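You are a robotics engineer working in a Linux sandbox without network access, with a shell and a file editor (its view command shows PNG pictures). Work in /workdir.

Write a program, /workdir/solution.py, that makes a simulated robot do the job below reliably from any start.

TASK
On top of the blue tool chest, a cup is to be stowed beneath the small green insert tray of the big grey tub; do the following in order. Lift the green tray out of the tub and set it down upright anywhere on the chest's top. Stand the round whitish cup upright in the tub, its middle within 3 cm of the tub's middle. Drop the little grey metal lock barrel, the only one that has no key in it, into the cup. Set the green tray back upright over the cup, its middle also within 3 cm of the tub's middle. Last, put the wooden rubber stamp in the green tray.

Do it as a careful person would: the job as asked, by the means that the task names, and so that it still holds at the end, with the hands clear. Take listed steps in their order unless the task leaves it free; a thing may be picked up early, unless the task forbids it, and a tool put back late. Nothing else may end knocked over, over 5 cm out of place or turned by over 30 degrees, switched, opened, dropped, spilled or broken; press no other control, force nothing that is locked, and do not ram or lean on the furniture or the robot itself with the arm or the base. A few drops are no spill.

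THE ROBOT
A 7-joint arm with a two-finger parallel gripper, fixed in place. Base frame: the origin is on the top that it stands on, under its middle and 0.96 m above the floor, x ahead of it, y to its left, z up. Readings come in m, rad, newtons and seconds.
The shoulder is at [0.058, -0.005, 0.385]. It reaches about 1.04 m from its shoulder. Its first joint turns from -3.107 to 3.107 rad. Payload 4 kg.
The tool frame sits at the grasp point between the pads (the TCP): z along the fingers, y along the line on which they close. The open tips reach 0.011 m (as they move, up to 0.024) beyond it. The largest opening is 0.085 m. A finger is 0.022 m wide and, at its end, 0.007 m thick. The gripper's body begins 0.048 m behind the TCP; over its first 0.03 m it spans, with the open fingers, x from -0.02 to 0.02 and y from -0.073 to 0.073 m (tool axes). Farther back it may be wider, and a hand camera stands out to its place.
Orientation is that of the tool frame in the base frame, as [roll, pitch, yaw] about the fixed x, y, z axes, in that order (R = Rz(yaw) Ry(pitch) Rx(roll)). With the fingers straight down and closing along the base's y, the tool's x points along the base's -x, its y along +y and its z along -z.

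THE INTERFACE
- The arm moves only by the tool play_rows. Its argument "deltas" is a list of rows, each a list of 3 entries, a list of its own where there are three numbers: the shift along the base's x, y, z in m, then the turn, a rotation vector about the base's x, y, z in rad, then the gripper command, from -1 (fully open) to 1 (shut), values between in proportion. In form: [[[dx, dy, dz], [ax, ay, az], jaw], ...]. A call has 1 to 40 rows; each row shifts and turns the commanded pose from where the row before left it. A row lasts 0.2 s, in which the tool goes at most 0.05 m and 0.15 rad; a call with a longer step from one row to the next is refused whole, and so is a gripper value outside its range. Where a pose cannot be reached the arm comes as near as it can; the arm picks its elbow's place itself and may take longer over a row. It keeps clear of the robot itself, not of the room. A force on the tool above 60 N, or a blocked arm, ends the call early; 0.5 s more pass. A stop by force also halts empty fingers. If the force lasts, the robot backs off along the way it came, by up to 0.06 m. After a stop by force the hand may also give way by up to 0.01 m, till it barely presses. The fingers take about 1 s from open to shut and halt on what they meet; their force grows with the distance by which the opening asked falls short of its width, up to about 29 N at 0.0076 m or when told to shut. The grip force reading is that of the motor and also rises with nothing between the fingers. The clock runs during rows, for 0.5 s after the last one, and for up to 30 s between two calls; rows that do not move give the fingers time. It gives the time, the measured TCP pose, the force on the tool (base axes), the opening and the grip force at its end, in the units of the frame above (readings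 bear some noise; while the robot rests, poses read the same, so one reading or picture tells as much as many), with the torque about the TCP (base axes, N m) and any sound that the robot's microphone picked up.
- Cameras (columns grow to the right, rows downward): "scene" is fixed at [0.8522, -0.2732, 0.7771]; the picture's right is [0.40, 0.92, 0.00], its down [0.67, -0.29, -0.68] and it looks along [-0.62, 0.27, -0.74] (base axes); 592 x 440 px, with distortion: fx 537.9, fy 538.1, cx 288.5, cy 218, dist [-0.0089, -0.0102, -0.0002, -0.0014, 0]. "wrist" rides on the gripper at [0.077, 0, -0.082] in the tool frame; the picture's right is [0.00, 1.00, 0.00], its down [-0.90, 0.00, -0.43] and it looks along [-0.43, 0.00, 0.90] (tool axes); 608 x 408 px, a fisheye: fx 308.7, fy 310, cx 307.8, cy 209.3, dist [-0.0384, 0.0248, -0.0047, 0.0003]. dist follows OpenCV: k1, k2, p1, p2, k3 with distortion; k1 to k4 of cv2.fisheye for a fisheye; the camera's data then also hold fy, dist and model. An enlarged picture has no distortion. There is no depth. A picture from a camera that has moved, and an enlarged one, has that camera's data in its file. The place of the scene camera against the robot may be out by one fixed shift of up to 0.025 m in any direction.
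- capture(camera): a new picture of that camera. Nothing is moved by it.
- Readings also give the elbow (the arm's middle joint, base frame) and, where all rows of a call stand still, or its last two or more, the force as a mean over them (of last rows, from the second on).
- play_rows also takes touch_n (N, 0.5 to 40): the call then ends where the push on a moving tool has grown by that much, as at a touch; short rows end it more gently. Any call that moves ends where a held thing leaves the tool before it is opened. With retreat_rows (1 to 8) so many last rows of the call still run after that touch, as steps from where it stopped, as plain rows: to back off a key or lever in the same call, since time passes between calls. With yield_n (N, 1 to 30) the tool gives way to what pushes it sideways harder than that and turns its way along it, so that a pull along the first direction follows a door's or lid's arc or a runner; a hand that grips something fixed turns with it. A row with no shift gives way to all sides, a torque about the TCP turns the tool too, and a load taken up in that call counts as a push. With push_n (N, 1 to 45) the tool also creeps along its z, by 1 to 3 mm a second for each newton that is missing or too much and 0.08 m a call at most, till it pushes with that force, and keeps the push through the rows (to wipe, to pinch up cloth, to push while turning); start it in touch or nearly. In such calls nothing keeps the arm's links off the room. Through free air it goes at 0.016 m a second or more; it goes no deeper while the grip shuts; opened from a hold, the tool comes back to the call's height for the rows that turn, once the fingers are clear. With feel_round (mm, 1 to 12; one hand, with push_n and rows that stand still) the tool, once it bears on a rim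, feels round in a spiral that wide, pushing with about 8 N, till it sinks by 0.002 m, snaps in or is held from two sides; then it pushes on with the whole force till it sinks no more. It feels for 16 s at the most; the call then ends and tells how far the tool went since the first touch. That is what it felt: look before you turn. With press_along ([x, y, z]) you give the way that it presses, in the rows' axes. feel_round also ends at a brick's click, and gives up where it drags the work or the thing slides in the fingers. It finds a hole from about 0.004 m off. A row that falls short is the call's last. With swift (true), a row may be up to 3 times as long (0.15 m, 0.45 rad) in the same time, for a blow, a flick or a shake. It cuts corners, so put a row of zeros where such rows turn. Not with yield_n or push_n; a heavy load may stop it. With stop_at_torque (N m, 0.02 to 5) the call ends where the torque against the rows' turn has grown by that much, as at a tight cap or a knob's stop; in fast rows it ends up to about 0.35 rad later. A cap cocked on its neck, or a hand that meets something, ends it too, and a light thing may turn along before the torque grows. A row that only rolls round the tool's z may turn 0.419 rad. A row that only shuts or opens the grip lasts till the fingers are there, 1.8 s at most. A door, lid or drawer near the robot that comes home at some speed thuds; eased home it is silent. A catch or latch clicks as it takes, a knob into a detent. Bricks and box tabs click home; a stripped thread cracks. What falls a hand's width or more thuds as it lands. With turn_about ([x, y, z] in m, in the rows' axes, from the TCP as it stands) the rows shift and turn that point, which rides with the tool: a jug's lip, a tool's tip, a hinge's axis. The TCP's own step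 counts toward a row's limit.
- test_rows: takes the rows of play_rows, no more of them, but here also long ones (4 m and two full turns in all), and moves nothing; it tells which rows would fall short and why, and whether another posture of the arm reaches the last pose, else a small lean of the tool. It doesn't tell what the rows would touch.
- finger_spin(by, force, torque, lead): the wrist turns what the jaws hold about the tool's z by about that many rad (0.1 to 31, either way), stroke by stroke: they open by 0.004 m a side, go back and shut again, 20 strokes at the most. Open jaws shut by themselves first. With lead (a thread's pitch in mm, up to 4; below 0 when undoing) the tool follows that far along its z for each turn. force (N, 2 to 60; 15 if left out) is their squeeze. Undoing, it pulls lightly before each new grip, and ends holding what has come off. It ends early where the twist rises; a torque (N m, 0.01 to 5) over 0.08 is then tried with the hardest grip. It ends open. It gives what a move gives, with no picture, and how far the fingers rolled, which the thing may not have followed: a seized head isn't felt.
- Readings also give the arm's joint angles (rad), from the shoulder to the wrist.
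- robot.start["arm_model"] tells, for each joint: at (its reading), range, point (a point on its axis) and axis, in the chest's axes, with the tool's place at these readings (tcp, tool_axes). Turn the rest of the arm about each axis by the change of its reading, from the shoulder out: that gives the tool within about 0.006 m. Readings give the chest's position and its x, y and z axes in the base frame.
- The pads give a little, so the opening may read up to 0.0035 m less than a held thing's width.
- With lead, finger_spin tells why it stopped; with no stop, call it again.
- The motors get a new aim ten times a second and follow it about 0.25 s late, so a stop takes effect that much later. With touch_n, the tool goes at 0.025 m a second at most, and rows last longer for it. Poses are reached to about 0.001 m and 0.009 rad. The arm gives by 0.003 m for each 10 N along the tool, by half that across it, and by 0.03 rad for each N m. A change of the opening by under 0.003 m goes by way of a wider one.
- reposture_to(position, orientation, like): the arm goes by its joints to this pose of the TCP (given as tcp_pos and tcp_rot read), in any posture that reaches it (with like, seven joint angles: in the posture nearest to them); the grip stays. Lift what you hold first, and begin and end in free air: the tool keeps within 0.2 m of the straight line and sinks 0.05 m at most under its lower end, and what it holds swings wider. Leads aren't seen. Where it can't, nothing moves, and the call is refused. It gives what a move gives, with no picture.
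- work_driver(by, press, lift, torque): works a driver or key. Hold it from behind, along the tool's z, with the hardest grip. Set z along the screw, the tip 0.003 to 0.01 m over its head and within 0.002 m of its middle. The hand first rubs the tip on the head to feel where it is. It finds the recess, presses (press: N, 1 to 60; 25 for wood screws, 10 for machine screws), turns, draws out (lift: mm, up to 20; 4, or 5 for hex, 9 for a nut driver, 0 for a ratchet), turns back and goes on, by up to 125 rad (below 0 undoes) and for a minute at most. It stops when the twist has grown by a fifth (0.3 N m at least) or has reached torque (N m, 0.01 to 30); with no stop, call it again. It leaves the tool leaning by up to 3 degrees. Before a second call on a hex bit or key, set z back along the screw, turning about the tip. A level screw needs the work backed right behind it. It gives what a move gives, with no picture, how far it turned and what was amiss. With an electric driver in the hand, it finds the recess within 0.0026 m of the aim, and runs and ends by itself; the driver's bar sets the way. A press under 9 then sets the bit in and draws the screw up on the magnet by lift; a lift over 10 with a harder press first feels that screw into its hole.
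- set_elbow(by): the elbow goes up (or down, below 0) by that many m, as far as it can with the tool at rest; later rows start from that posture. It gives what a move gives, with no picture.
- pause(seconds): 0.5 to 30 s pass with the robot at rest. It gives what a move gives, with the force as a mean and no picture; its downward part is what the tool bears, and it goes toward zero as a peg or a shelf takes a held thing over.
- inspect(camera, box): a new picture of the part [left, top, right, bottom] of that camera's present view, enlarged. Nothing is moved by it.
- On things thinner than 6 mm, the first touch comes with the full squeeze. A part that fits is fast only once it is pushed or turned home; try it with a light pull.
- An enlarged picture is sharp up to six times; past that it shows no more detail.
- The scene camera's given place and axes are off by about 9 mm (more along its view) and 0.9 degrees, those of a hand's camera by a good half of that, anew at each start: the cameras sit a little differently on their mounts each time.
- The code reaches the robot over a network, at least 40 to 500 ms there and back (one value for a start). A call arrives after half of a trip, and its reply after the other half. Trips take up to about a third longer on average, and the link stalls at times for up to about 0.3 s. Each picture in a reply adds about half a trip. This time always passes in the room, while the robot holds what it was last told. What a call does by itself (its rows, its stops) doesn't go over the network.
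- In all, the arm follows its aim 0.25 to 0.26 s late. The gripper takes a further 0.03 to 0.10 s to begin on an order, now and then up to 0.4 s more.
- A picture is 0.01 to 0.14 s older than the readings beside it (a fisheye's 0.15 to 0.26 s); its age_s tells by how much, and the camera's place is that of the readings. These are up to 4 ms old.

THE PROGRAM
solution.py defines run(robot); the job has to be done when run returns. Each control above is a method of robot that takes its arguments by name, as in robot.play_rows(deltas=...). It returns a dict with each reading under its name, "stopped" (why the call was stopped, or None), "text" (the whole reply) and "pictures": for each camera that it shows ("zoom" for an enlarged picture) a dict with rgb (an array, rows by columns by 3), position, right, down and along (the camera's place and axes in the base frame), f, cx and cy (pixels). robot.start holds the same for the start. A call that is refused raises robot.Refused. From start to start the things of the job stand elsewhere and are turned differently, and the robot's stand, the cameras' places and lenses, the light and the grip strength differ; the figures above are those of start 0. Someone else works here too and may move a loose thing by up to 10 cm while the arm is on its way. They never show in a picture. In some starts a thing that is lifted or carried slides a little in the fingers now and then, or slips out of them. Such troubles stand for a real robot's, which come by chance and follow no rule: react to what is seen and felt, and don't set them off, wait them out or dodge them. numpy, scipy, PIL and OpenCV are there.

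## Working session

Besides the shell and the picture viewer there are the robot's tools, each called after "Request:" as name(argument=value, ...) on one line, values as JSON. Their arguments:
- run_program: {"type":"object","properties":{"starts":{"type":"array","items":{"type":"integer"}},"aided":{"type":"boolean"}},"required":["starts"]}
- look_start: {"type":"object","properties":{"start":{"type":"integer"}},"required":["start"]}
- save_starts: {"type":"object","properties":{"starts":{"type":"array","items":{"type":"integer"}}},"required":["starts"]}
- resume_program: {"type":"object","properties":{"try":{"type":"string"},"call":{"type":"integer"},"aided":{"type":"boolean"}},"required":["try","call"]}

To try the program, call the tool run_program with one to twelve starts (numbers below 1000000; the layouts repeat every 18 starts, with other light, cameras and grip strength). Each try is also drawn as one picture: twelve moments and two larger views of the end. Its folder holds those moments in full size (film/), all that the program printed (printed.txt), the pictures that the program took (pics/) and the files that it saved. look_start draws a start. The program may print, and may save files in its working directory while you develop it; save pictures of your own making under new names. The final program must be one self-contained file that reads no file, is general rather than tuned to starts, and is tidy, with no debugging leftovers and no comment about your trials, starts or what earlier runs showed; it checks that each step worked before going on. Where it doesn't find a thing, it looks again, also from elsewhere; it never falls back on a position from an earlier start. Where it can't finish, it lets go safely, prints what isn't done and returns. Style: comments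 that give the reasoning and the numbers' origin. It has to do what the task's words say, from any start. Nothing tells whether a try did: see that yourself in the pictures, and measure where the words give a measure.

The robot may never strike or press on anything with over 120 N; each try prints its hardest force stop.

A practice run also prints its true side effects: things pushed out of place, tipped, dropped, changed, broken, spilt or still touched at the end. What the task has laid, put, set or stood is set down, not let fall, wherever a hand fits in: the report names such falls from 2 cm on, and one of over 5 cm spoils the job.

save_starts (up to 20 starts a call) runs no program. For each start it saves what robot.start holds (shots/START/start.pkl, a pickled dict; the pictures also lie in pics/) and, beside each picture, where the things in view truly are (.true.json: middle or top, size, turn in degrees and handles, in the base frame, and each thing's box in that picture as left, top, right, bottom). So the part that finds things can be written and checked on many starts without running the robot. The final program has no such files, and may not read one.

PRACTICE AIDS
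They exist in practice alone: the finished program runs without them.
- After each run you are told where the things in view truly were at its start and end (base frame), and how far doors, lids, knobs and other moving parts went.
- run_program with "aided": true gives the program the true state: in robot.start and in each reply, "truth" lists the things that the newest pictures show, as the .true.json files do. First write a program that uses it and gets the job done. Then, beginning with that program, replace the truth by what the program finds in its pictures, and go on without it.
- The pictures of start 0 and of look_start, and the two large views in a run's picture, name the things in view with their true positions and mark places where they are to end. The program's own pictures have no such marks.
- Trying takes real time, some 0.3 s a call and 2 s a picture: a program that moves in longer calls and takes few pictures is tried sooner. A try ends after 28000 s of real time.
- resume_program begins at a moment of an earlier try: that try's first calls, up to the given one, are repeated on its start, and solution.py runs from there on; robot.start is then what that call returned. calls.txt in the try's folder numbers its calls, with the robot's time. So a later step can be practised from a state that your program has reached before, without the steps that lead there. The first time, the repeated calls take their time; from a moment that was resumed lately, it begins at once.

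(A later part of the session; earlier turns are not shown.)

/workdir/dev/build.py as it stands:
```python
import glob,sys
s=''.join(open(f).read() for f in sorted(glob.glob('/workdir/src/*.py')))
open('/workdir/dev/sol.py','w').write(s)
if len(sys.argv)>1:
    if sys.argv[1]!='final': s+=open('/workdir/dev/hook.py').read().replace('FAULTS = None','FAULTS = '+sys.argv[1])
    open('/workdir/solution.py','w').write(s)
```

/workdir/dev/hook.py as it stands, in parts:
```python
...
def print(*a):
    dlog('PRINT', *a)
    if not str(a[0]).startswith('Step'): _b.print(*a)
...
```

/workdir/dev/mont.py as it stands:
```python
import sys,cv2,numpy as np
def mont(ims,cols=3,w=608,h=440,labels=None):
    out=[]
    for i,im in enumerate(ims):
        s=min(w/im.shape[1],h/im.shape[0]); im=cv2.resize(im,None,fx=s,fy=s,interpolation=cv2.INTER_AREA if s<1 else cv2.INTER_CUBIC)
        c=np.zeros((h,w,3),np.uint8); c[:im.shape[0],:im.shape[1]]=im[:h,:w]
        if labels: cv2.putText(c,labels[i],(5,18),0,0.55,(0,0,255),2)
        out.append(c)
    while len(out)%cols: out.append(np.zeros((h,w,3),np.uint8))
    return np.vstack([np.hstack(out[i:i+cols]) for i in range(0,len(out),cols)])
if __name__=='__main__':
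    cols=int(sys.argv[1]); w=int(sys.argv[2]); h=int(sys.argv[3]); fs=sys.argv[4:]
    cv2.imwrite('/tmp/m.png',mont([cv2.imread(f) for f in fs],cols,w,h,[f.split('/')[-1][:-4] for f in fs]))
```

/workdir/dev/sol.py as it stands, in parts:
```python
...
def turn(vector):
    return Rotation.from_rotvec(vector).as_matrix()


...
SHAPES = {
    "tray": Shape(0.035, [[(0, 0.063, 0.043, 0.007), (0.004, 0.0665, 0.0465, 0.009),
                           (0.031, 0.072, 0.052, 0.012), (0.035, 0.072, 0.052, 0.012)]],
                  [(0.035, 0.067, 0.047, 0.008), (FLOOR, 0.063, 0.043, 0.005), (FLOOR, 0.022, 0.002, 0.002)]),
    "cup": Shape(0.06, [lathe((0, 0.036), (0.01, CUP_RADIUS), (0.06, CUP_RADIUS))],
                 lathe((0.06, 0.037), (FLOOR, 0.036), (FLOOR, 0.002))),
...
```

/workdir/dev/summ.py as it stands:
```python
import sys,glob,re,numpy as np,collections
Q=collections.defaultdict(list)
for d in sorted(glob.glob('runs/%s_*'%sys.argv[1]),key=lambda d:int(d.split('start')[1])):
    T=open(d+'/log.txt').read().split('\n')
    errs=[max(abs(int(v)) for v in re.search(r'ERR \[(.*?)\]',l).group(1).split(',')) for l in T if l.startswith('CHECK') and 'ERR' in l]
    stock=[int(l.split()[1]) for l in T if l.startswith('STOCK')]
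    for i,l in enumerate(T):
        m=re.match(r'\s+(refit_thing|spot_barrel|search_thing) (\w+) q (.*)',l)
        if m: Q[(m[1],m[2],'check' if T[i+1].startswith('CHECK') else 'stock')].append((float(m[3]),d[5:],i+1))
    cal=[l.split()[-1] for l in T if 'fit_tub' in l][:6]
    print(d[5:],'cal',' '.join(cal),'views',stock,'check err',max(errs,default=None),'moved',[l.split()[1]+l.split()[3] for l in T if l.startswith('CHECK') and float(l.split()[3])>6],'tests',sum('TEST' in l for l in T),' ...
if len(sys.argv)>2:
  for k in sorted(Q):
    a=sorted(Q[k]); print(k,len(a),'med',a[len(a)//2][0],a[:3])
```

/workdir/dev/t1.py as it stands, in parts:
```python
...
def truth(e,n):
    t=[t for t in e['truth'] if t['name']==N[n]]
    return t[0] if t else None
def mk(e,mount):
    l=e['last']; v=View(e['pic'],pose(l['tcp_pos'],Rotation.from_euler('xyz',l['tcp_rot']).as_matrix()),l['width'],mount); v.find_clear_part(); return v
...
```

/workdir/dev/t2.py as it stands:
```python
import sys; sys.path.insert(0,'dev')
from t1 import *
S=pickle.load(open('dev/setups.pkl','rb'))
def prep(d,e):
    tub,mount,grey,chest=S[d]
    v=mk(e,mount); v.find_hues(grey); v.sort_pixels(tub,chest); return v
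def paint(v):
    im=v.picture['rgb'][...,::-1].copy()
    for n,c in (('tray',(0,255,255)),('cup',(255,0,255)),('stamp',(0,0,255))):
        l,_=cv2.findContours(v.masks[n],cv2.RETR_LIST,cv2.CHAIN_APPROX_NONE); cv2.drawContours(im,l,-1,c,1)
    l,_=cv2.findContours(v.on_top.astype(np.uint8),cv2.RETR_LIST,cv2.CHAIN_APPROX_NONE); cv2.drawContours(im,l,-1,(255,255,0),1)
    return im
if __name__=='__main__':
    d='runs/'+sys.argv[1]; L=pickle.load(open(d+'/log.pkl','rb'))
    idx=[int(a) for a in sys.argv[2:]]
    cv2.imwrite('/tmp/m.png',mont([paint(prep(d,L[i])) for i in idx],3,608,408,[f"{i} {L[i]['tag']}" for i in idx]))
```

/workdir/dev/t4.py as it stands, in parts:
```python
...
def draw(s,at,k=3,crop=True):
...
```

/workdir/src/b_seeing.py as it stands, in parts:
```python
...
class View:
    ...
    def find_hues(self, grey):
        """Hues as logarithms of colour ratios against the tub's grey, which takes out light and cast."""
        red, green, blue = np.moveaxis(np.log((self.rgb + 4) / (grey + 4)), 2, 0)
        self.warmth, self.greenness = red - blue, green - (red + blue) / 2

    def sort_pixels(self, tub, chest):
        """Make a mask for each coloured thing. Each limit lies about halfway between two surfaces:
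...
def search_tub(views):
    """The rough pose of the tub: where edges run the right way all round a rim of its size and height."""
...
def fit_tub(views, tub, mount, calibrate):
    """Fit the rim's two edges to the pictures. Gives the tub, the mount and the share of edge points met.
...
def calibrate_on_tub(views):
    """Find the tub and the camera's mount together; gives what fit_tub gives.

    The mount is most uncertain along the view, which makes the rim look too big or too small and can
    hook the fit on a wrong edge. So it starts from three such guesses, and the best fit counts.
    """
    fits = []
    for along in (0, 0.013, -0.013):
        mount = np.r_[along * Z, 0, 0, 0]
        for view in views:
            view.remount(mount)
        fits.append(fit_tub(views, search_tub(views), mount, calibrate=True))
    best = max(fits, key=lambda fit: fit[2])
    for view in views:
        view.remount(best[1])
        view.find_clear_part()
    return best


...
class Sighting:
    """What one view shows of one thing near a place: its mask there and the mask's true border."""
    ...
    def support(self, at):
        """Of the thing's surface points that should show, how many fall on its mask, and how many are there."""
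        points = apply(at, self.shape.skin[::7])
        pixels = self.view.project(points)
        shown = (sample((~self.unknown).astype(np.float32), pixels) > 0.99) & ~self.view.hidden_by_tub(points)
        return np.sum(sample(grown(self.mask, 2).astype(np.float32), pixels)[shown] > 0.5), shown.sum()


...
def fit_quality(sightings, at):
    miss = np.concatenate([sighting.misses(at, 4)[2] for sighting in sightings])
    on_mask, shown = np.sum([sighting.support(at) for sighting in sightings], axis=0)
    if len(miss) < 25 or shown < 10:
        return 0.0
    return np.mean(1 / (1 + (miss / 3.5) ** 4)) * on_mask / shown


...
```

Request:
run_program(starts=[2,3,4,5,6,7,8,9,10,11,12,13], aided=true)

```text
start 2: the program ran to its end; ended at 265 s after 91 calls; force stops 0; side effects: none; picture: runs/010_start2/film.png
truly, at the start (base frame, m): parts tray middle [0.395, 0.06, 0.022], turned 180.0 degrees; tool chest top top [0.23, -0.04, 0.0], turned 180.0 degrees; spare pot middle [0.48, -0.11, 0.03], turned 180.0 degrees; key tote top [0.395, 0.06, 0.004], turned -90.0 degrees; torn-seal barrel middle [0.267, -0.221, 0.006], turned 177.0 degrees; rubber stamp middle [0.522, -0.207, 0.039], turned -106.0 degrees; key tote middle [0.395, 0.06, 0.05], turned -90.0 degrees; top tool chest drawer middle [0.23, 0.059, -0.088], slid to 0.0 (shut 0.0, open 0.375)
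truly, at the end (base frame, m): parts tray middle [0.396, 0.059, 0.082], turned -180.0 degrees; tool chest top top [0.23, -0.04, 0.0], turned 180.0 degrees; spare pot middle [0.394, 0.057, 0.034], turned -112.0 degrees; rubber stamp middle [0.396, 0.057, 0.107], turned -63.0 degrees; key tote middle [0.395, 0.06, 0.05], turned -90.0 degrees
truly, parts that move: top tool chest drawer slides from 0 (shut) to 375 (open) mm: 0 at the start, 0 to 0 on the way, 0 at the end; grease pump slides from 0 (shut) to 22 (open) mm: -0 at the start, -0 to -0 on the way, -0 at the end
Done: the cup with the barrel is under the tray, and the stamp is in the tray.

start 3: the program ran to its end; ended at 254 s after 83 calls; force stops 0; side effects: none; picture: runs/010_start3/film.png
truly, at the start (base frame, m): parts tray middle [0.395, 0.01, 0.022], turned 180.0 degrees; tool chest top top [0.23, -0.09, 0.0], turned 180.0 degrees; spare pot middle [0.48, -0.16, 0.03], turned 180.0 degrees; key tote top [0.395, 0.01, 0.004], turned -90.0 degrees; torn-seal barrel middle [0.267, -0.271, 0.006], turned 177.0 degrees; rubber stamp middle [0.469, -0.283, 0.039], turned 153.0 degrees; key tote middle [0.395, 0.01, 0.05], turned -90.0 degrees
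truly, at the end (base frame, m): parts tray middle [0.392, 0.011, 0.082], turned -179.0 degrees; tool chest top top [0.23, -0.09, 0.0], turned 180.0 degrees; spare pot middle [0.394, 0.012, 0.034], turned 154.0 degrees; rubber stamp middle [0.395, 0.012, 0.107], turned -179.0 degrees; key tote middle [0.395, 0.01, 0.05], turned -90.0 degrees
truly, parts that move: top tool chest drawer slides from 0 (shut) to 375 (open) mm: 0 at the start, 0 to 0 on the way, 0 at the end; grease pump slides from 0 (shut) to 22 (open) mm: -0 at the start, -0 to -0 on the way, -0 at the end
Done: the cup with the barrel is under the tray, and the stamp is in the tray.

start 4: the program ran to its end; ended at 246 s after 83 calls; force stops 0; side effects: none; picture: runs/010_start4/film.png
truly, at the start (base frame, m): parts tray middle [0.395, 0.06, 0.022], turned 180.0 degrees; tool chest top top [0.23, -0.04, 0.0], turned 180.0 degrees; spare pot middle [0.48, -0.11, 0.03], turned 180.0 degrees; key tote top [0.395, 0.06, 0.004], turned -90.0 degrees; torn-seal barrel middle [0.267, -0.221, 0.006], turned 177.0 degrees; rubber stamp middle [0.471, -0.216, 0.039], turned -161.0 degrees; key tote middle [0.395, 0.06, 0.05], turned -90.0 degrees
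truly, at the end (base frame, m): parts tray middle [0.393, 0.063, 0.082], turned 180.0 degrees; tool chest top top [0.23, -0.04, 0.0], turned 180.0 degrees; spare pot middle [0.394, 0.061, 0.034], turned -148.0 degrees; rubber stamp middle [0.394, 0.064, 0.107], turned -119.0 degrees; key tote middle [0.395, 0.06, 0.05], turned -90.0 degrees
truly, parts that move: top tool chest drawer slides from 0 (shut) to 375 (open) mm: 0 at the start, 0 to 0 on the way, 0 at the end; grease pump slides from 0 (shut) to 22 (open) mm: -0 at the start, -0 to -0 on the way, -0 at the end
Done: the cup with the barrel is under the tray, and the stamp is in the tray.

start 5: the program ran to its end; ended at 235 s after 83 calls; force stops 0; side effects: none; picture: runs/010_start5/film.png
truly, at the start (base frame, m): parts tray middle [0.395, 0.06, 0.022], turned 180.0 degrees; tool chest top top [0.23, -0.04, 0.0], turned 180.0 degrees; spare pot middle [0.52, -0.118, 0.03], turned -10.0 degrees; key tote top [0.395, 0.06, 0.004], turned -90.0 degrees; torn-seal barrel middle [0.267, -0.221, 0.006], turned 177.0 degrees; rubber stamp middle [0.522, -0.198, 0.039], turned 8.0 degrees; key tote middle [0.395, 0.06, 0.05], turned -90.0 degrees; top tool chest drawer middle [0.23, 0.059, -0.088], slid to 0.0 (shut 0.0, open 0.375)
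truly, at the end (base frame, m): parts tray middle [0.395, 0.063, 0.082], turned -180.0 degrees; tool chest top top [0.23, -0.04, 0.0], turned 180.0 degrees; spare pot middle [0.396, 0.061, 0.034], turned 10.0 degrees; rubber stamp middle [0.396, 0.063, 0.107], turned 31.0 degrees; key tote middle [0.395, 0.06, 0.05], turned -90.0 degrees
truly, parts that move: top tool chest drawer slides from 0 (shut) to 375 (open) mm: 0 at the start, 0 to 0 on the way, 0 at the end; grease pump slides from 0 (shut) to 22 (open) mm: -0 at the start, -0 to -0 on the way, -0 at the end
Done: the cup with the barrel is under the tray, and the stamp is in the tray.

start 6: the program ran to its end; ended at 247 s after 84 calls; force stops 0; side effects: none; picture: runs/010_start6/film.png
truly, at the start (base frame, m): parts tray middle [0.395, 0.11, 0.022], turned 180.0 degrees; tool chest top top [0.23, 0.01, 0.0], turned 180.0 degrees; spare pot middle [0.48, -0.06, 0.03], turned 180.0 degrees; key tote top [0.395, 0.11, 0.004], turned -90.0 degrees; torn-seal barrel middle [0.267, -0.171, 0.006], turned 177.0 degrees; rubber stamp middle [0.465, -0.174, 0.039], turned 128.0 degrees; key tote middle [0.395, 0.11, 0.05], turned -90.0 degrees
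truly, at the end (base frame, m): parts tray middle [0.395, 0.111, 0.082], turned 180.0 degrees; tool chest top top [0.23, 0.01, 0.0], turned 180.0 degrees; spare pot middle [0.395, 0.111, 0.034], turned -119.0 degrees; rubber stamp middle [0.395, 0.108, 0.107], turned 179.0 degrees; key tote middle [0.395, 0.11, 0.05], turned -90.0 degrees; top tool chest drawer middle [0.23, 0.109, -0.088], slid to 0.0 (shut 0.0, open 0.375)
truly, parts that move: top tool chest drawer slides from 0 (shut) to 375 (open) mm: 0 at the start, 0 to 0 on the way, 0 at the end; second tool chest drawer slides from 0 (shut) to 375 (open) mm: 0 at the start, 0 to 0 on the way, 0 at the end; third tool chest drawer slides from 0 (shut) to 375 (open) mm: 0 at the start, 0 to 0 on the way, 0 at the end; grease pump slides from 0 (shut) to 22 (open) mm: -0 at the start, -0 to -0 on the way, -0 at the end
Done: the cup with the barrel is under the tray, and the stamp is in the tray.

start 7: the program ran to its end; ended at 233 s after 83 calls; force stops 0; side effects: none; picture: runs/010_start7/film.png
truly, at the start (base frame, m): parts tray middle [0.395, 0.06, 0.022], turned 180.0 degrees; tool chest top top [0.23, -0.04, 0.0], turned 180.0 degrees; spare pot middle [0.48, -0.11, 0.03], turned 180.0 degrees; key tote top [0.395, 0.06, 0.004], turned -90.0 degrees; torn-seal barrel middle [0.267, -0.221, 0.006], turned 177.0 degrees; rubber stamp middle [0.513, -0.202, 0.039], turned 59.0 degrees; key tote middle [0.395, 0.06, 0.05], turned -90.0 degrees
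truly, at the end (base frame, m): parts tray middle [0.398, 0.061, 0.082], turned -180.0 degrees; tool chest top top [0.23, -0.04, 0.0], turned 180.0 degrees; spare pot middle [0.397, 0.061, 0.034], turned -103.0 degrees; rubber stamp middle [0.396, 0.062, 0.107], turned 91.0 degrees; key tote middle [0.395, 0.06, 0.05], turned -90.0 degrees
truly, parts that move: top tool chest drawer slides from 0 (shut) to 375 (open) mm: 0 at the start, 0 to 0 on the way, 0 at the end; grease pump slides from 0 (shut) to 22 (open) mm: -0 at the start, -0 to -0 on the way, -0 at the end
Done: the cup with the barrel is under the tray, and the stamp is in the tray.

start 8: the program ran to its end; ended at 257 s after 87 calls; force stops 0; side effects: none; picture: runs/010_start8/film.png
truly, at the start (base frame, m): parts tray middle [0.395, 0.01, 0.022], turned 180.0 degrees; tool chest top top [0.23, -0.09, 0.0], turned 180.0 degrees; spare pot middle [0.48, -0.16, 0.03], turned 180.0 degrees; key tote top [0.395, 0.01, 0.004], turned -90.0 degrees; torn-seal barrel middle [0.267, -0.271, 0.006], turned 177.0 degrees; rubber stamp middle [0.53, -0.26, 0.039], turned -60.0 degrees
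truly, at the end (base frame, m): parts tray middle [0.392, 0.011, 0.082], turned -180.0 degrees; tool chest top top [0.23, -0.09, 0.0], turned 180.0 degrees; spare pot middle [0.393, 0.009, 0.034], turned 147.0 degrees; rubber stamp middle [0.394, 0.01, 0.107], turned -31.0 degrees; key tote middle [0.395, 0.01, 0.05], turned -90.0 degrees
truly, parts that move: top tool chest drawer slides from 0 (shut) to 375 (open) mm: 0 at the start, 0 to 0 on the way, 0 at the end; grease pump slides from 0 (shut) to 22 (open) mm: -0 at the start, -0 to -0 on the way, -0 at the end
Done: the cup with the barrel is under the tray, and the stamp is in the tray.

start 9: the program ran to its end; ended at 229 s after 83 calls; force stops 0; side effects: none; picture: runs/010_start9/film.png
truly, at the start (base frame, m): parts tray middle [0.395, 0.06, 0.022], turned 180.0 degrees; tool chest top top [0.23, -0.04, 0.0], turned 180.0 degrees; spare pot middle [0.48, -0.11, 0.03], turned 180.0 degrees; key tote top [0.395, 0.06, 0.004], turned -90.0 degrees; torn-seal barrel middle [0.267, -0.221, 0.006], turned 177.0 degrees; rubber stamp middle [0.476, -0.198, 0.039], turned 102.0 degrees; key tote middle [0.395, 0.06, 0.05], turned -90.0 degrees
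truly, at the end (base frame, m): parts tray middle [0.394, 0.063, 0.082], turned -180.0 degrees; tool chest top top [0.23, -0.04, 0.0], turned 180.0 degrees; spare pot middle [0.397, 0.061, 0.034], turned -153.0 degrees; rubber stamp middle [0.395, 0.062, 0.107], turned 150.0 degrees; key tote middle [0.395, 0.06, 0.05], turned -90.0 degrees; top tool chest drawer middle [0.23, 0.059, -0.088], slid to 0.0 (shut 0.0, open 0.375)
truly, parts that move: top tool chest drawer slides from 0 (shut) to 375 (open) mm: 0 at the start, 0 to 0 on the way, 0 at the end; grease pump slides from 0 (shut) to 22 (open) mm: -0 at the start, -0 to -0 on the way, -0 at the end
Done: the cup with the barrel is under the tray, and the stamp is in the tray.

start 10: the program ran to its end; ended at 256 s after 83 calls; force stops 0; side effects: none; picture: runs/010_start10/film.png
truly, at the start (base frame, m): parts tray middle [0.395, 0.01, 0.022], turned 180.0 degrees; tool chest top top [0.23, -0.09, 0.0], turned 180.0 degrees; spare pot middle [0.492, -0.159, 0.03], turned 97.0 degrees; key tote top [0.395, 0.01, 0.004], turned -90.0 degrees; torn-seal barrel middle [0.267, -0.271, 0.006], turned 177.0 degrees; rubber stamp middle [0.5, -0.26, 0.039], turned 180.0 degrees; key tote middle [0.395, 0.01, 0.05], turned -90.0 degrees
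truly, at the end (base frame, m): parts tray middle [0.394, 0.016, 0.082], turned -180.0 degrees; tool chest top top [0.23, -0.09, 0.0], turned 180.0 degrees; spare pot middle [0.393, 0.013, 0.034], turned 102.0 degrees; rubber stamp middle [0.392, 0.015, 0.107], turned -150.0 degrees; key tote middle [0.395, 0.01, 0.05], turned -90.0 degrees
truly, parts that move: top tool chest drawer slides from 0 (shut) to 375 (open) mm: 0 at the start, 0 to 0 on the way, 0 at the end; grease pump slides from 0 (shut) to 22 (open) mm: -0 at the start, -0 to -0 on the way, -0 at the end
Done: the cup with the barrel is under the tray, and the stamp is in the tray.

start 11: the program ran to its end; ended at 261 s after 85 calls; force stops 0; side effects: none; picture: runs/010_start11/film.png
truly, at the start (base frame, m): parts tray middle [0.395, 0.11, 0.022], turned 180.0 degrees; tool chest top top [0.23, 0.01, 0.0], turned 180.0 degrees; spare pot middle [0.507, -0.058, 0.03], turned 32.0 degrees; key tote top [0.395, 0.11, 0.004], turned -90.0 degrees; torn-seal barrel middle [0.267, -0.171, 0.006], turned 177.0 degrees; rubber stamp middle [0.481, -0.17, 0.039], turned 57.0 degrees
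truly, at the end (base frame, m): parts tray middle [0.397, 0.113, 0.082], turned -180.0 degrees; tool chest top top [0.23, 0.01, 0.0], turned 180.0 degrees; spare pot middle [0.398, 0.11, 0.034], turned 78.0 degrees; rubber stamp middle [0.398, 0.11, 0.107], turned 91.0 degrees; key tote middle [0.395, 0.11, 0.05], turned -90.0 degrees; top tool chest drawer middle [0.23, 0.109, -0.088], slid to 0.0 (shut 0.0, open 0.375)
truly, parts that move: top tool chest drawer slides from 0 (shut) to 375 (open) mm: 0 at the start, 0 to 0 on the way, 0 at the end; second tool chest drawer slides from 0 (shut) to 375 (open) mm: 0 at the start, 0 to 0 on the way, 0 at the end; third tool chest drawer slides from 0 (shut) to 375 (open) mm: 0 at the start, 0 to 0 on the way, 0 at the end; grease pump slides from 0 (shut) to 22 (open) mm: -0 at the start, -0 to -0 on the way, -0 at the end
Done: the cup with the barrel is under the tray, and the stamp is in the tray.

start 12: the program ran to its end; ended at 261 s after 84 calls; force stops 0; side effects: none; picture: runs/010_start12/film.png
truly, at the start (base frame, m): parts tray middle [0.395, 0.06, 0.022], turned 180.0 degrees; tool chest top top [0.23, -0.04, 0.0], turned 180.0 degrees; spare pot middle [0.52, -0.124, 0.03], turned 95.0 degrees; key tote top [0.395, 0.06, 0.004], turned -90.0 degrees; torn-seal barrel middle [0.267, -0.221, 0.006], turned 177.0 degrees; rubber stamp middle [0.428, -0.229, 0.039], turned -4.0 degrees
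truly, at the end (base frame, m): parts tray middle [0.398, 0.061, 0.082], turned -180.0 degrees; tool chest top top [0.23, -0.04, 0.0], turned 180.0 degrees; spare pot middle [0.397, 0.059, 0.034], turned 154.0 degrees; rubber stamp middle [0.397, 0.06, 0.107], turned 30.0 degrees; key tote middle [0.395, 0.06, 0.05], turned -90.0 degrees; top tool chest drawer middle [0.23, 0.059, -0.088], slid to 0.0 (shut 0.0, open 0.375)
truly, parts that move: top tool chest drawer slides from 0 (shut) to 375 (open) mm: 0 at the start, 0 to 0 on the way, 0 at the end; second tool chest drawer slides from 0 (shut) to 375 (open) mm: 0 at the start, 0 to 0 on the way, 0 at the end; third tool chest drawer slides from 0 (shut) to 375 (open) mm: 0 at the start, 0 to 0 on the way, 0 at the end; grease pump slides from 0 (shut) to 22 (open) mm: -0 at the start, -0 to -0 on the way, -0 at the end
Done: the cup with the barrel is under the tray, and the stamp is in the tray.

start 13: the program ran to its end; ended at 246 s after 83 calls; force stops 0; side effects: none; picture: runs/010_start13/film.png
truly, at the start (base frame, m): parts tray middle [0.395, 0.06, 0.022], turned 180.0 degrees; tool chest top top [0.23, -0.04, 0.0], turned 180.0 degrees; spare pot middle [0.5, -0.108, 0.03], turned 117.0 degrees; key tote top [0.395, 0.06, 0.004], turned -90.0 degrees; torn-seal barrel middle [0.267, -0.221, 0.006], turned 177.0 degrees; rubber stamp middle [0.42, -0.239, 0.039], turned 0.0 degrees; key tote middle [0.395, 0.06, 0.05], turned -90.0 degrees
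truly, at the end (base frame, m): parts tray middle [0.397, 0.061, 0.082], turned -180.0 degrees; tool chest top top [0.23, -0.04, 0.0], turned 180.0 degrees; spare pot middle [0.396, 0.061, 0.034], turned -179.0 degrees; rubber stamp middle [0.399, 0.059, 0.107], turned 25.0 degrees; key tote middle [0.395, 0.06, 0.05], turned -90.0 degrees
truly, parts that move: top tool chest drawer slides from 0 (shut) to 375 (open) mm: 0 at the start, 0 to 0 on the way, 0 at the end; grease pump slides from 0 (shut) to 22 (open) mm: -0 at the start, -0 to -0 on the way, -0 at the end
Done: the cup with the barrel is under the tray, and the stamp is in the tray.
```

```bash
cd /workdir && python3 dev/summ.py 010 q; python3 dev/summ.py 009; python3 - <<'E'
import glob,pickle,numpy as np
for d in sorted(glob.glob('runs/010_*')):
    L=pickle.load(open(d+'/log.pkl','rb')); last=None
    for e in L:
        T={t['name']:t for t in e['truth'] if 'centre' in t}
        if 'torn-seal barrel' in T and 'spare pot' in T: last=(T['torn-seal barrel']['centre'],T['spare pot']['centre'])
    print(d[5:],np.round(np.subtract(*last)*1000),end='; ')
E
```

```text
010_start2 cal 0.98 0.98 0.98 0.99 0.57 0.99 views [4, 2, 4, 2, 2, 2, 4, 2] check err 2 moved [] tests 0 thud 0
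010_start3 cal 0.87 0.87 0.51 0.95 0.95 0.95 views [4, 2, 2, 2, 2, 2] check err 2 moved [] tests 0 thud 0
010_start4 cal 0.98 0.98 0.98 0.97 0.56 0.97 views [4, 2, 2, 2, 2, 2] check err 2 moved [] tests 0 thud 0
010_start5 cal 0.98 0.98 0.98 0.96 0.96 0.96 views [4, 2, 2, 2, 2, 2] check err 2 moved [] tests 0 thud 0
010_start6 cal 0.98 0.98 0.98 0.99 0.99 0.99 views [4, 2, 2, 2, 2, 2] check err 2 moved [] tests 0 thud 0
010_start7 cal 1.00 1.00 1.00 0.99 0.99 0.99 views [4, 2, 2, 2, 2, 2] check err 1 moved [] tests 0 thud 0
010_start8 cal 0.86 0.86 0.49 0.95 0.95 0.95 views [4, 2, 2, 2, 2, 2] check err 2 moved [] tests 0 thud 0
010_start9 cal 1.00 1.00 1.00 0.99 0.99 0.99 views [4, 2, 2, 2, 2, 2] check err 3 moved [] tests 0 thud 0
010_start10 cal 0.49 0.87 0.53 0.50 0.95 0.44 views [4, 2, 2, 2, 2, 2] check err 2 moved [] tests 0 thud 0
010_start11 cal 0.93 0.93 0.93 0.97 0.50 0.97 views [4, 2, 2, 2, 2, 2] check err 2 moved [] tests 0 thud 0
010_start12 cal 1.00 0.99 0.54 0.98 0.98 0.98 views [4, 2, 2, 2, 2, 2] check err 2 moved [] tests 0 thud 0
010_start13 cal 1.00 1.00 1.00 0.98 0.98 0.98 views [4, 2, 2, 2, 2, 2] check err 3 moved [] tests 0 thud 0
('refit_thing', 'cup', 'check') 24 med 0.95 [(0.88, '010_start12', 70), (0.9, '010_start7', 69), (0.91, '010_start12', 74)]
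('refit_thing', 'cup', 'stock') 53 med 0.83 [(0.77, '010_start9', 86), (0.77, '010_start9', 118), (0.79, '010_start11', 88)]
('refit_thing', 'stamp', 'check') 25 med 0.98 [(0.93, '010_start2', 197), (0.94, '010_start5', 164), (0.95, '010_start12', 166)]
('refit_thing', 'stamp', 'stock') 71 med 0.87 [(0.53, '010_start2', 55), (0.54, '010_start2', 171), (0.57, '010_start2', 140)]
('refit_thing', 'tray', 'check') 48 med 0.98 [(0.84, '010_start12', 133), (0.86, '010_start5', 131), (0.86, '010_start6', 135)]
('refit_thing', 'tray', 'stock') 74 med 0.92 [(0.82, '010_start12', 55), (0.83, '010_start12', 87), (0.83, '010_start12', 119)]
('search_thing', 'cup', 'stock') 22 med 0.89 [(0.77, '010_start9', 87), (0.77, '010_start9', 119), (0.79, '010_start6', 89)]
('search_thing', 'stamp', 'stock') 23 med 0.79 [(0.52, '010_start2', 56), (0.52, '010_start2', 172), (0.59, '010_start2', 141)]
('search_thing', 'tray', 'stock') 12 med 1.0 [(1.0, '010_start10', 17), (1.0, '010_start11', 18), (1.0, '010_start12', 18)]
('spot_barrel', 'chest', 'check') 24 med 0.93 [(0.82, '010_start6', 107), (0.84, '010_start6', 103), (0.86, '010_start2', 125)]
('spot_barrel', 'chest', 'stock') 97 med 0.89 [(0.1, '010_start11', 125), (0.18, '010_start10', 57), (0.18, '010_start13', 90)]
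('spot_barrel', 'cup', 'stock') 15 med 0.63 [(0.18, '010_start13', 125), (0.18, '010_start9', 122), (0.28, '010_start6', 124)]
009_start0 cal 0.59 1.00 0.63 0.99 0.99 0.99 views [4, 2, 2, 2, 2, 2] check err 2 moved [] tests 0 thud 0
009_start1 cal 1.00 1.00 0.58 0.99 0.98 0.75 views [4, 2, 2, 2, 2, 2] check err 3 moved [] tests 0 thud 0
010_start10 [ -6.  -9. -20.]; 010_start11 [ 11. -19. -20.]; 010_start12 [ -6. -10. -20.]; 010_start13 [  2.   1. -20.]; 010_start2 [  2.  -3. -20.]; 010_start3 [ 11.  -5. -20.]; 010_start4 [ -3.  -2. -20.]; 010_start5 [ -7.  -2. -20.]; 010_start6 [  0.   2. -20.]; 010_start7 [ -4.  -6. -20.]; 010_start8 [-10. -11. -20.]; 010_start9 [  1.   2. -20.]; 
```

```bash
cd /workdir && cat > dev/moves.py <<'E'
import glob,pickle,numpy as np,sys
for d in sorted(glob.glob('runs/%s_*'%sys.argv[1])):
    L=pickle.load(open(d+'/log.pkl','rb')); P={}; out=[]
    for i,e in enumerate(L):
        for t in e['truth']:
            if 'centre' in t and t['name'] in('parts tray','spare pot','torn-seal barrel','rubber stamp','key tote'):
                n=t['name'].split()[-1]; c=np.array(t['centre'])
                if n in P and np.linalg.norm(c-P[n])>0.004: out.append(f"{n}@{i}")
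                P[n]=c
    print(d[5:],' '.join(out))
E
python3 dev/moves.py 010; python3 dev/moves.py 009; python3 - <<'E'
import glob,pickle,numpy as np
for d in sorted(glob.glob('/workdir/runs/00[56]_*')):
    L=pickle.load(open(d+'/log.pkl','rb')); P={}
    for i,e in enumerate(L):
        for t in e['truth']:
            if 'centre' in t and t['name'] in('parts tray','spare pot','torn-seal barrel','rubber stamp','key tote'):
                n=t['name']; c=np.array(t['centre'])
                if n in P and np.linalg.norm(c-P[n])>0.01 and e['tag'].split()[0] in('hover','near','survey') and L[i-1]['tag'].split()[0] in('hover','near','survey','after'): print(d[14:],i,e['tag'],n,P[n],'->',c,t['yaw'],'t',e['last']['time'])
                P[n]=c
E
grep -h "TOUCH\|force on the tool changed" runs/010*/log.txt | awk '{print $9}' | tr -d ']' | paste -sd' ' | fold -w 200
```

```text
010_start10 tray@6 pot@10 barrel@14 tray@18 stamp@22
010_start11 tray@6 pot@10 barrel@14 tray@18 stamp@22
010_start12 tray@6 pot@10 barrel@14 tray@18 stamp@22
010_start13 tray@6 pot@10 barrel@14 tray@18 stamp@22
010_start2 tray@6 pot@12 barrel@16 tray@20 stamp@26
010_start3 tray@6 pot@10 barrel@14 tray@18 stamp@22
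010_start4 tray@6 pot@10 barrel@14 tray@18 stamp@22
010_start5 tray@6 pot@10 barrel@14 tray@18 stamp@22
010_start6 tray@6 pot@10 barrel@14 tray@18 stamp@22
010_start7 tray@6 pot@10 barrel@14 tray@18 stamp@22
010_start8 tray@6 pot@10 barrel@14 tray@18 stamp@23
010_start9 tray@6 pot@10 barrel@14 tray@18 stamp@22
009_start0 tray@6 pot@10 barrel@14 tray@18 stamp@23
009_start1 tray@6 pot@10 barrel@14 tray@18 stamp@22
005_start1 14 near cup spare pot [ 0.48 -0.11  0.03] -> [ 0.452 -0.098  0.03 ] -180.0 t 50.6
006_start10 32 near tray parts tray [ 0.329 -0.175  0.018] -> [ 0.25  -0.178  0.018] -180.0 t 138.1
006_start11 14 near cup spare pot [ 0.507 -0.058  0.03 ] -> [ 0.501 -0.088  0.03 ] 32.0 t 59.3
006_start6 14 near cup spare pot [ 0.48 -0.06  0.03] -> [ 0.51  -0.057  0.03 ] 180.0 t 55.7
006_start7 4 near tray parts tray [0.395 0.06  0.022] -> [0.441 0.033 0.022] 180.0 t 17.7
0.0304 0.0572 0.0948 0.131 0.0309 0.0573 0.0958 0.1299 0.0298 0.0585 0.0959 0.1296 0.0298 0.058 0.0955 0.1286 0.0311 0.0584 0.095 0.1301 0.0305 0.0569 0.113 0.1294 0.0366 0.0566 0.0961 0.1294 0.0306 0
.0586 0.0944 0.1305 0.0296 0.0574 0.0953 0.1303 0.0305 0.0583 0.0942 0.1304 0.0386 0.0597 0.094 0.1301 0.0305 0.058 0.0949 0.1306
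```

```bash
cd /workdir && python3 - <<'E'
s=open('src/b_seeing.py').read()
s=s.replace('''hook the fit on a wrong edge. So it starts from three such guesses, and the best fit counts.''','''hook the fit on a wrong edge. So it starts from several such guesses, and the best fit counts.''')
s=s.replace('''    for along in (0, 0.013, -0.013):''','''    for along in (0, 0.01, -0.01, 0.02, -0.02):''')
s=s.replace('''        fits.append(fit_tub(views, search_tub(views), mount, calibrate=True))
''','''        fits.append(fit_tub(views, search_tub(views), mount, calibrate=True))
        if fits[-1][2] > 0.9:
            break
''')
open('src/b_seeing.py','w').write(s)
E
python3 dev/build.py
cat > dev/mc.py <<'E'
import sys; sys.path.insert(0,'dev')
from t1 import *
rng=np.random.default_rng(int(sys.argv[1])); bad=0
for d in sorted(glob.glob('runs/010_*'))[int(sys.argv[1])%2::2]:
    L=pickle.load(open(d+'/log.pkl','rb')); true=L[3]['mount']; c=truth(L[0],'tub'); c=np.array(c.get('centre',c.get('top')))
    out=[]
    for k in range(4):
        m=rng.normal(0,1,6)*[0.005,0.005,0.011,0.009,0.009,0.009]; V=[]
        for e in L[:4]:
            v=mk(e,true); A=v.axes@turn(m[3:]).T
            p=dict(e['pic'],position=v.place-A@m[:3],right=A[:,0],down=A[:,1],along=A[:,2]); V.append(mk(dict(e,pic=p),np.zeros(6)))
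        t1,m1,q1=calibrate_on_tub(V[:1]); t,m2,q=calibrate_on_tub(V)
        out.append(f"{q1:.2f}/{q:.2f}/{np.linalg.norm(t[:2,3]-c[:2])*1000:.0f}"+(f" m={np.round(m*1000)}" if min(q,q1)<0.8 else ''))
    print(d[5:],out,flush=True)
E
(OMP_NUM_THREADS=1 python3 dev/mc.py 0 > /tmp/mc0 &  OMP_NUM_THREADS=1 python3 dev/mc.py 1 > /tmp/mc1; wait); cat /tmp/mc0 /tmp/mc1
cat > dev/vw.py <<'E'
import sys; sys.path.insert(0,'dev')
from t1 import *
from t4 import draw
def stock(d,i):
    """views and state of the stock-taking that ended at picture i"""
    L=pickle.load(open('runs/'+d+'/log.pkl','rb')); e=L[i]; V=[mk(x,e['mount']) for x in L[i-e['stock']+1:i+1]]
    for v in V: v.find_hues(e['grey']); v.sort_pixels(e['places']['tub'],e['places']['chest'])
    return V,e,L
if __name__=='__main__':
    ims=[];lab=[]
    for a in sys.argv[1:]:
        d,i,n=a.split(':'); V,e,L=stock(d,int(i)); at=e['places'][n]
        for v in V[:4]:
            s=Sighting(v,n,at[:3,3],SHAPES[n].radius+0.02); im=draw(s,at)
            if im.size: ims.append(im); lab.append(f"{a} {fit_quality([s],at):.2f} {'/'.join(map(str,s.support(at)))}")
    cv2.imwrite('/tmp/m.png',mont(ims,4,400,340,lab))
E
python3 dev/vw.py 010_start2:7:stamp 010_start2:25:stamp 010_start9:11:cup 010_start6:11:cup 010_start12:7:tray 010_start11:11:stamp
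```

```text
010_start10 ['0.87/0.95/1', '0.87/0.93/1', '0.87/0.92/1', '0.87/0.96/1']
010_start12 ['0.99/0.97/1', '0.98/0.97/1', '1.00/0.97/1', '0.97/0.97/1']
010_start2 ['0.95/0.75/1 m=[  9.   7.   4. -11.  -0.   6.]', '0.98/0.98/1', '0.99/1.00/1', '0.95/0.69/20 m=[  8.   7.   7. -20.   0.   6.]']
010_start4 ['0.98/0.99/2', '0.96/0.79/8 m=[  0.  10.   2.  -6.  -3. -10.]', '0.98/0.97/2', '0.95/0.98/2']
010_start6 ['0.98/0.97/1', '0.99/0.99/1', '0.94/0.94/1', '0.99/0.99/1']
010_start8 ['0.86/0.95/2', '0.86/0.91/2', '0.85/0.95/2', '0.86/0.74/11 m=[-12.   6.   4.   4.   3.   3.]']
010_start11 ['0.93/0.97/1', '0.93/0.97/1', '0.92/0.96/1', '0.94/0.97/1']
010_start13 ['0.97/0.69/11 m=[-14.  -9.  -2.  -4.   2.   2.]', '1.00/0.80/9', '1.00/0.98/1', '1.00/0.98/1']
010_start3 ['0.87/0.95/1', '0.89/0.94/1', '0.87/0.94/1', '0.87/0.93/1']
010_start5 ['1.00/0.97/1', '1.00/0.99/1', '0.97/0.97/1', '0.99/0.97/1']
010_start7 ['0.98/0.97/0', '1.00/0.99/0', '0.99/0.98/0', '1.00/0.98/0']
010_start9 ['1.00/0.77/11 m=[  8.  -8. -27.   6.  23.  -9.]', '0.96/0.97/1', '1.00/0.99/1', '1.00/0.98/2']Traceback (most recent call last):
  File "/workdir/dev/vw.py", line 12, in <module>
    d,i,n=a.split(':'); V,e,L=stock(d,int(i)); at=e['places'][n]
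                              ~~~~~^^^^^^^^^^
  File "/workdir/dev/vw.py", line 6, in stock
    L=pickle.load(open('runs/'+d+'/log.pkl','rb')); e=L[i]; V=[mk(x,e['mount']) for x in L[i-e['stock']+1:i+1]]
                                                                                             ~^^^^^^^^^
KeyError: 'stock'
```

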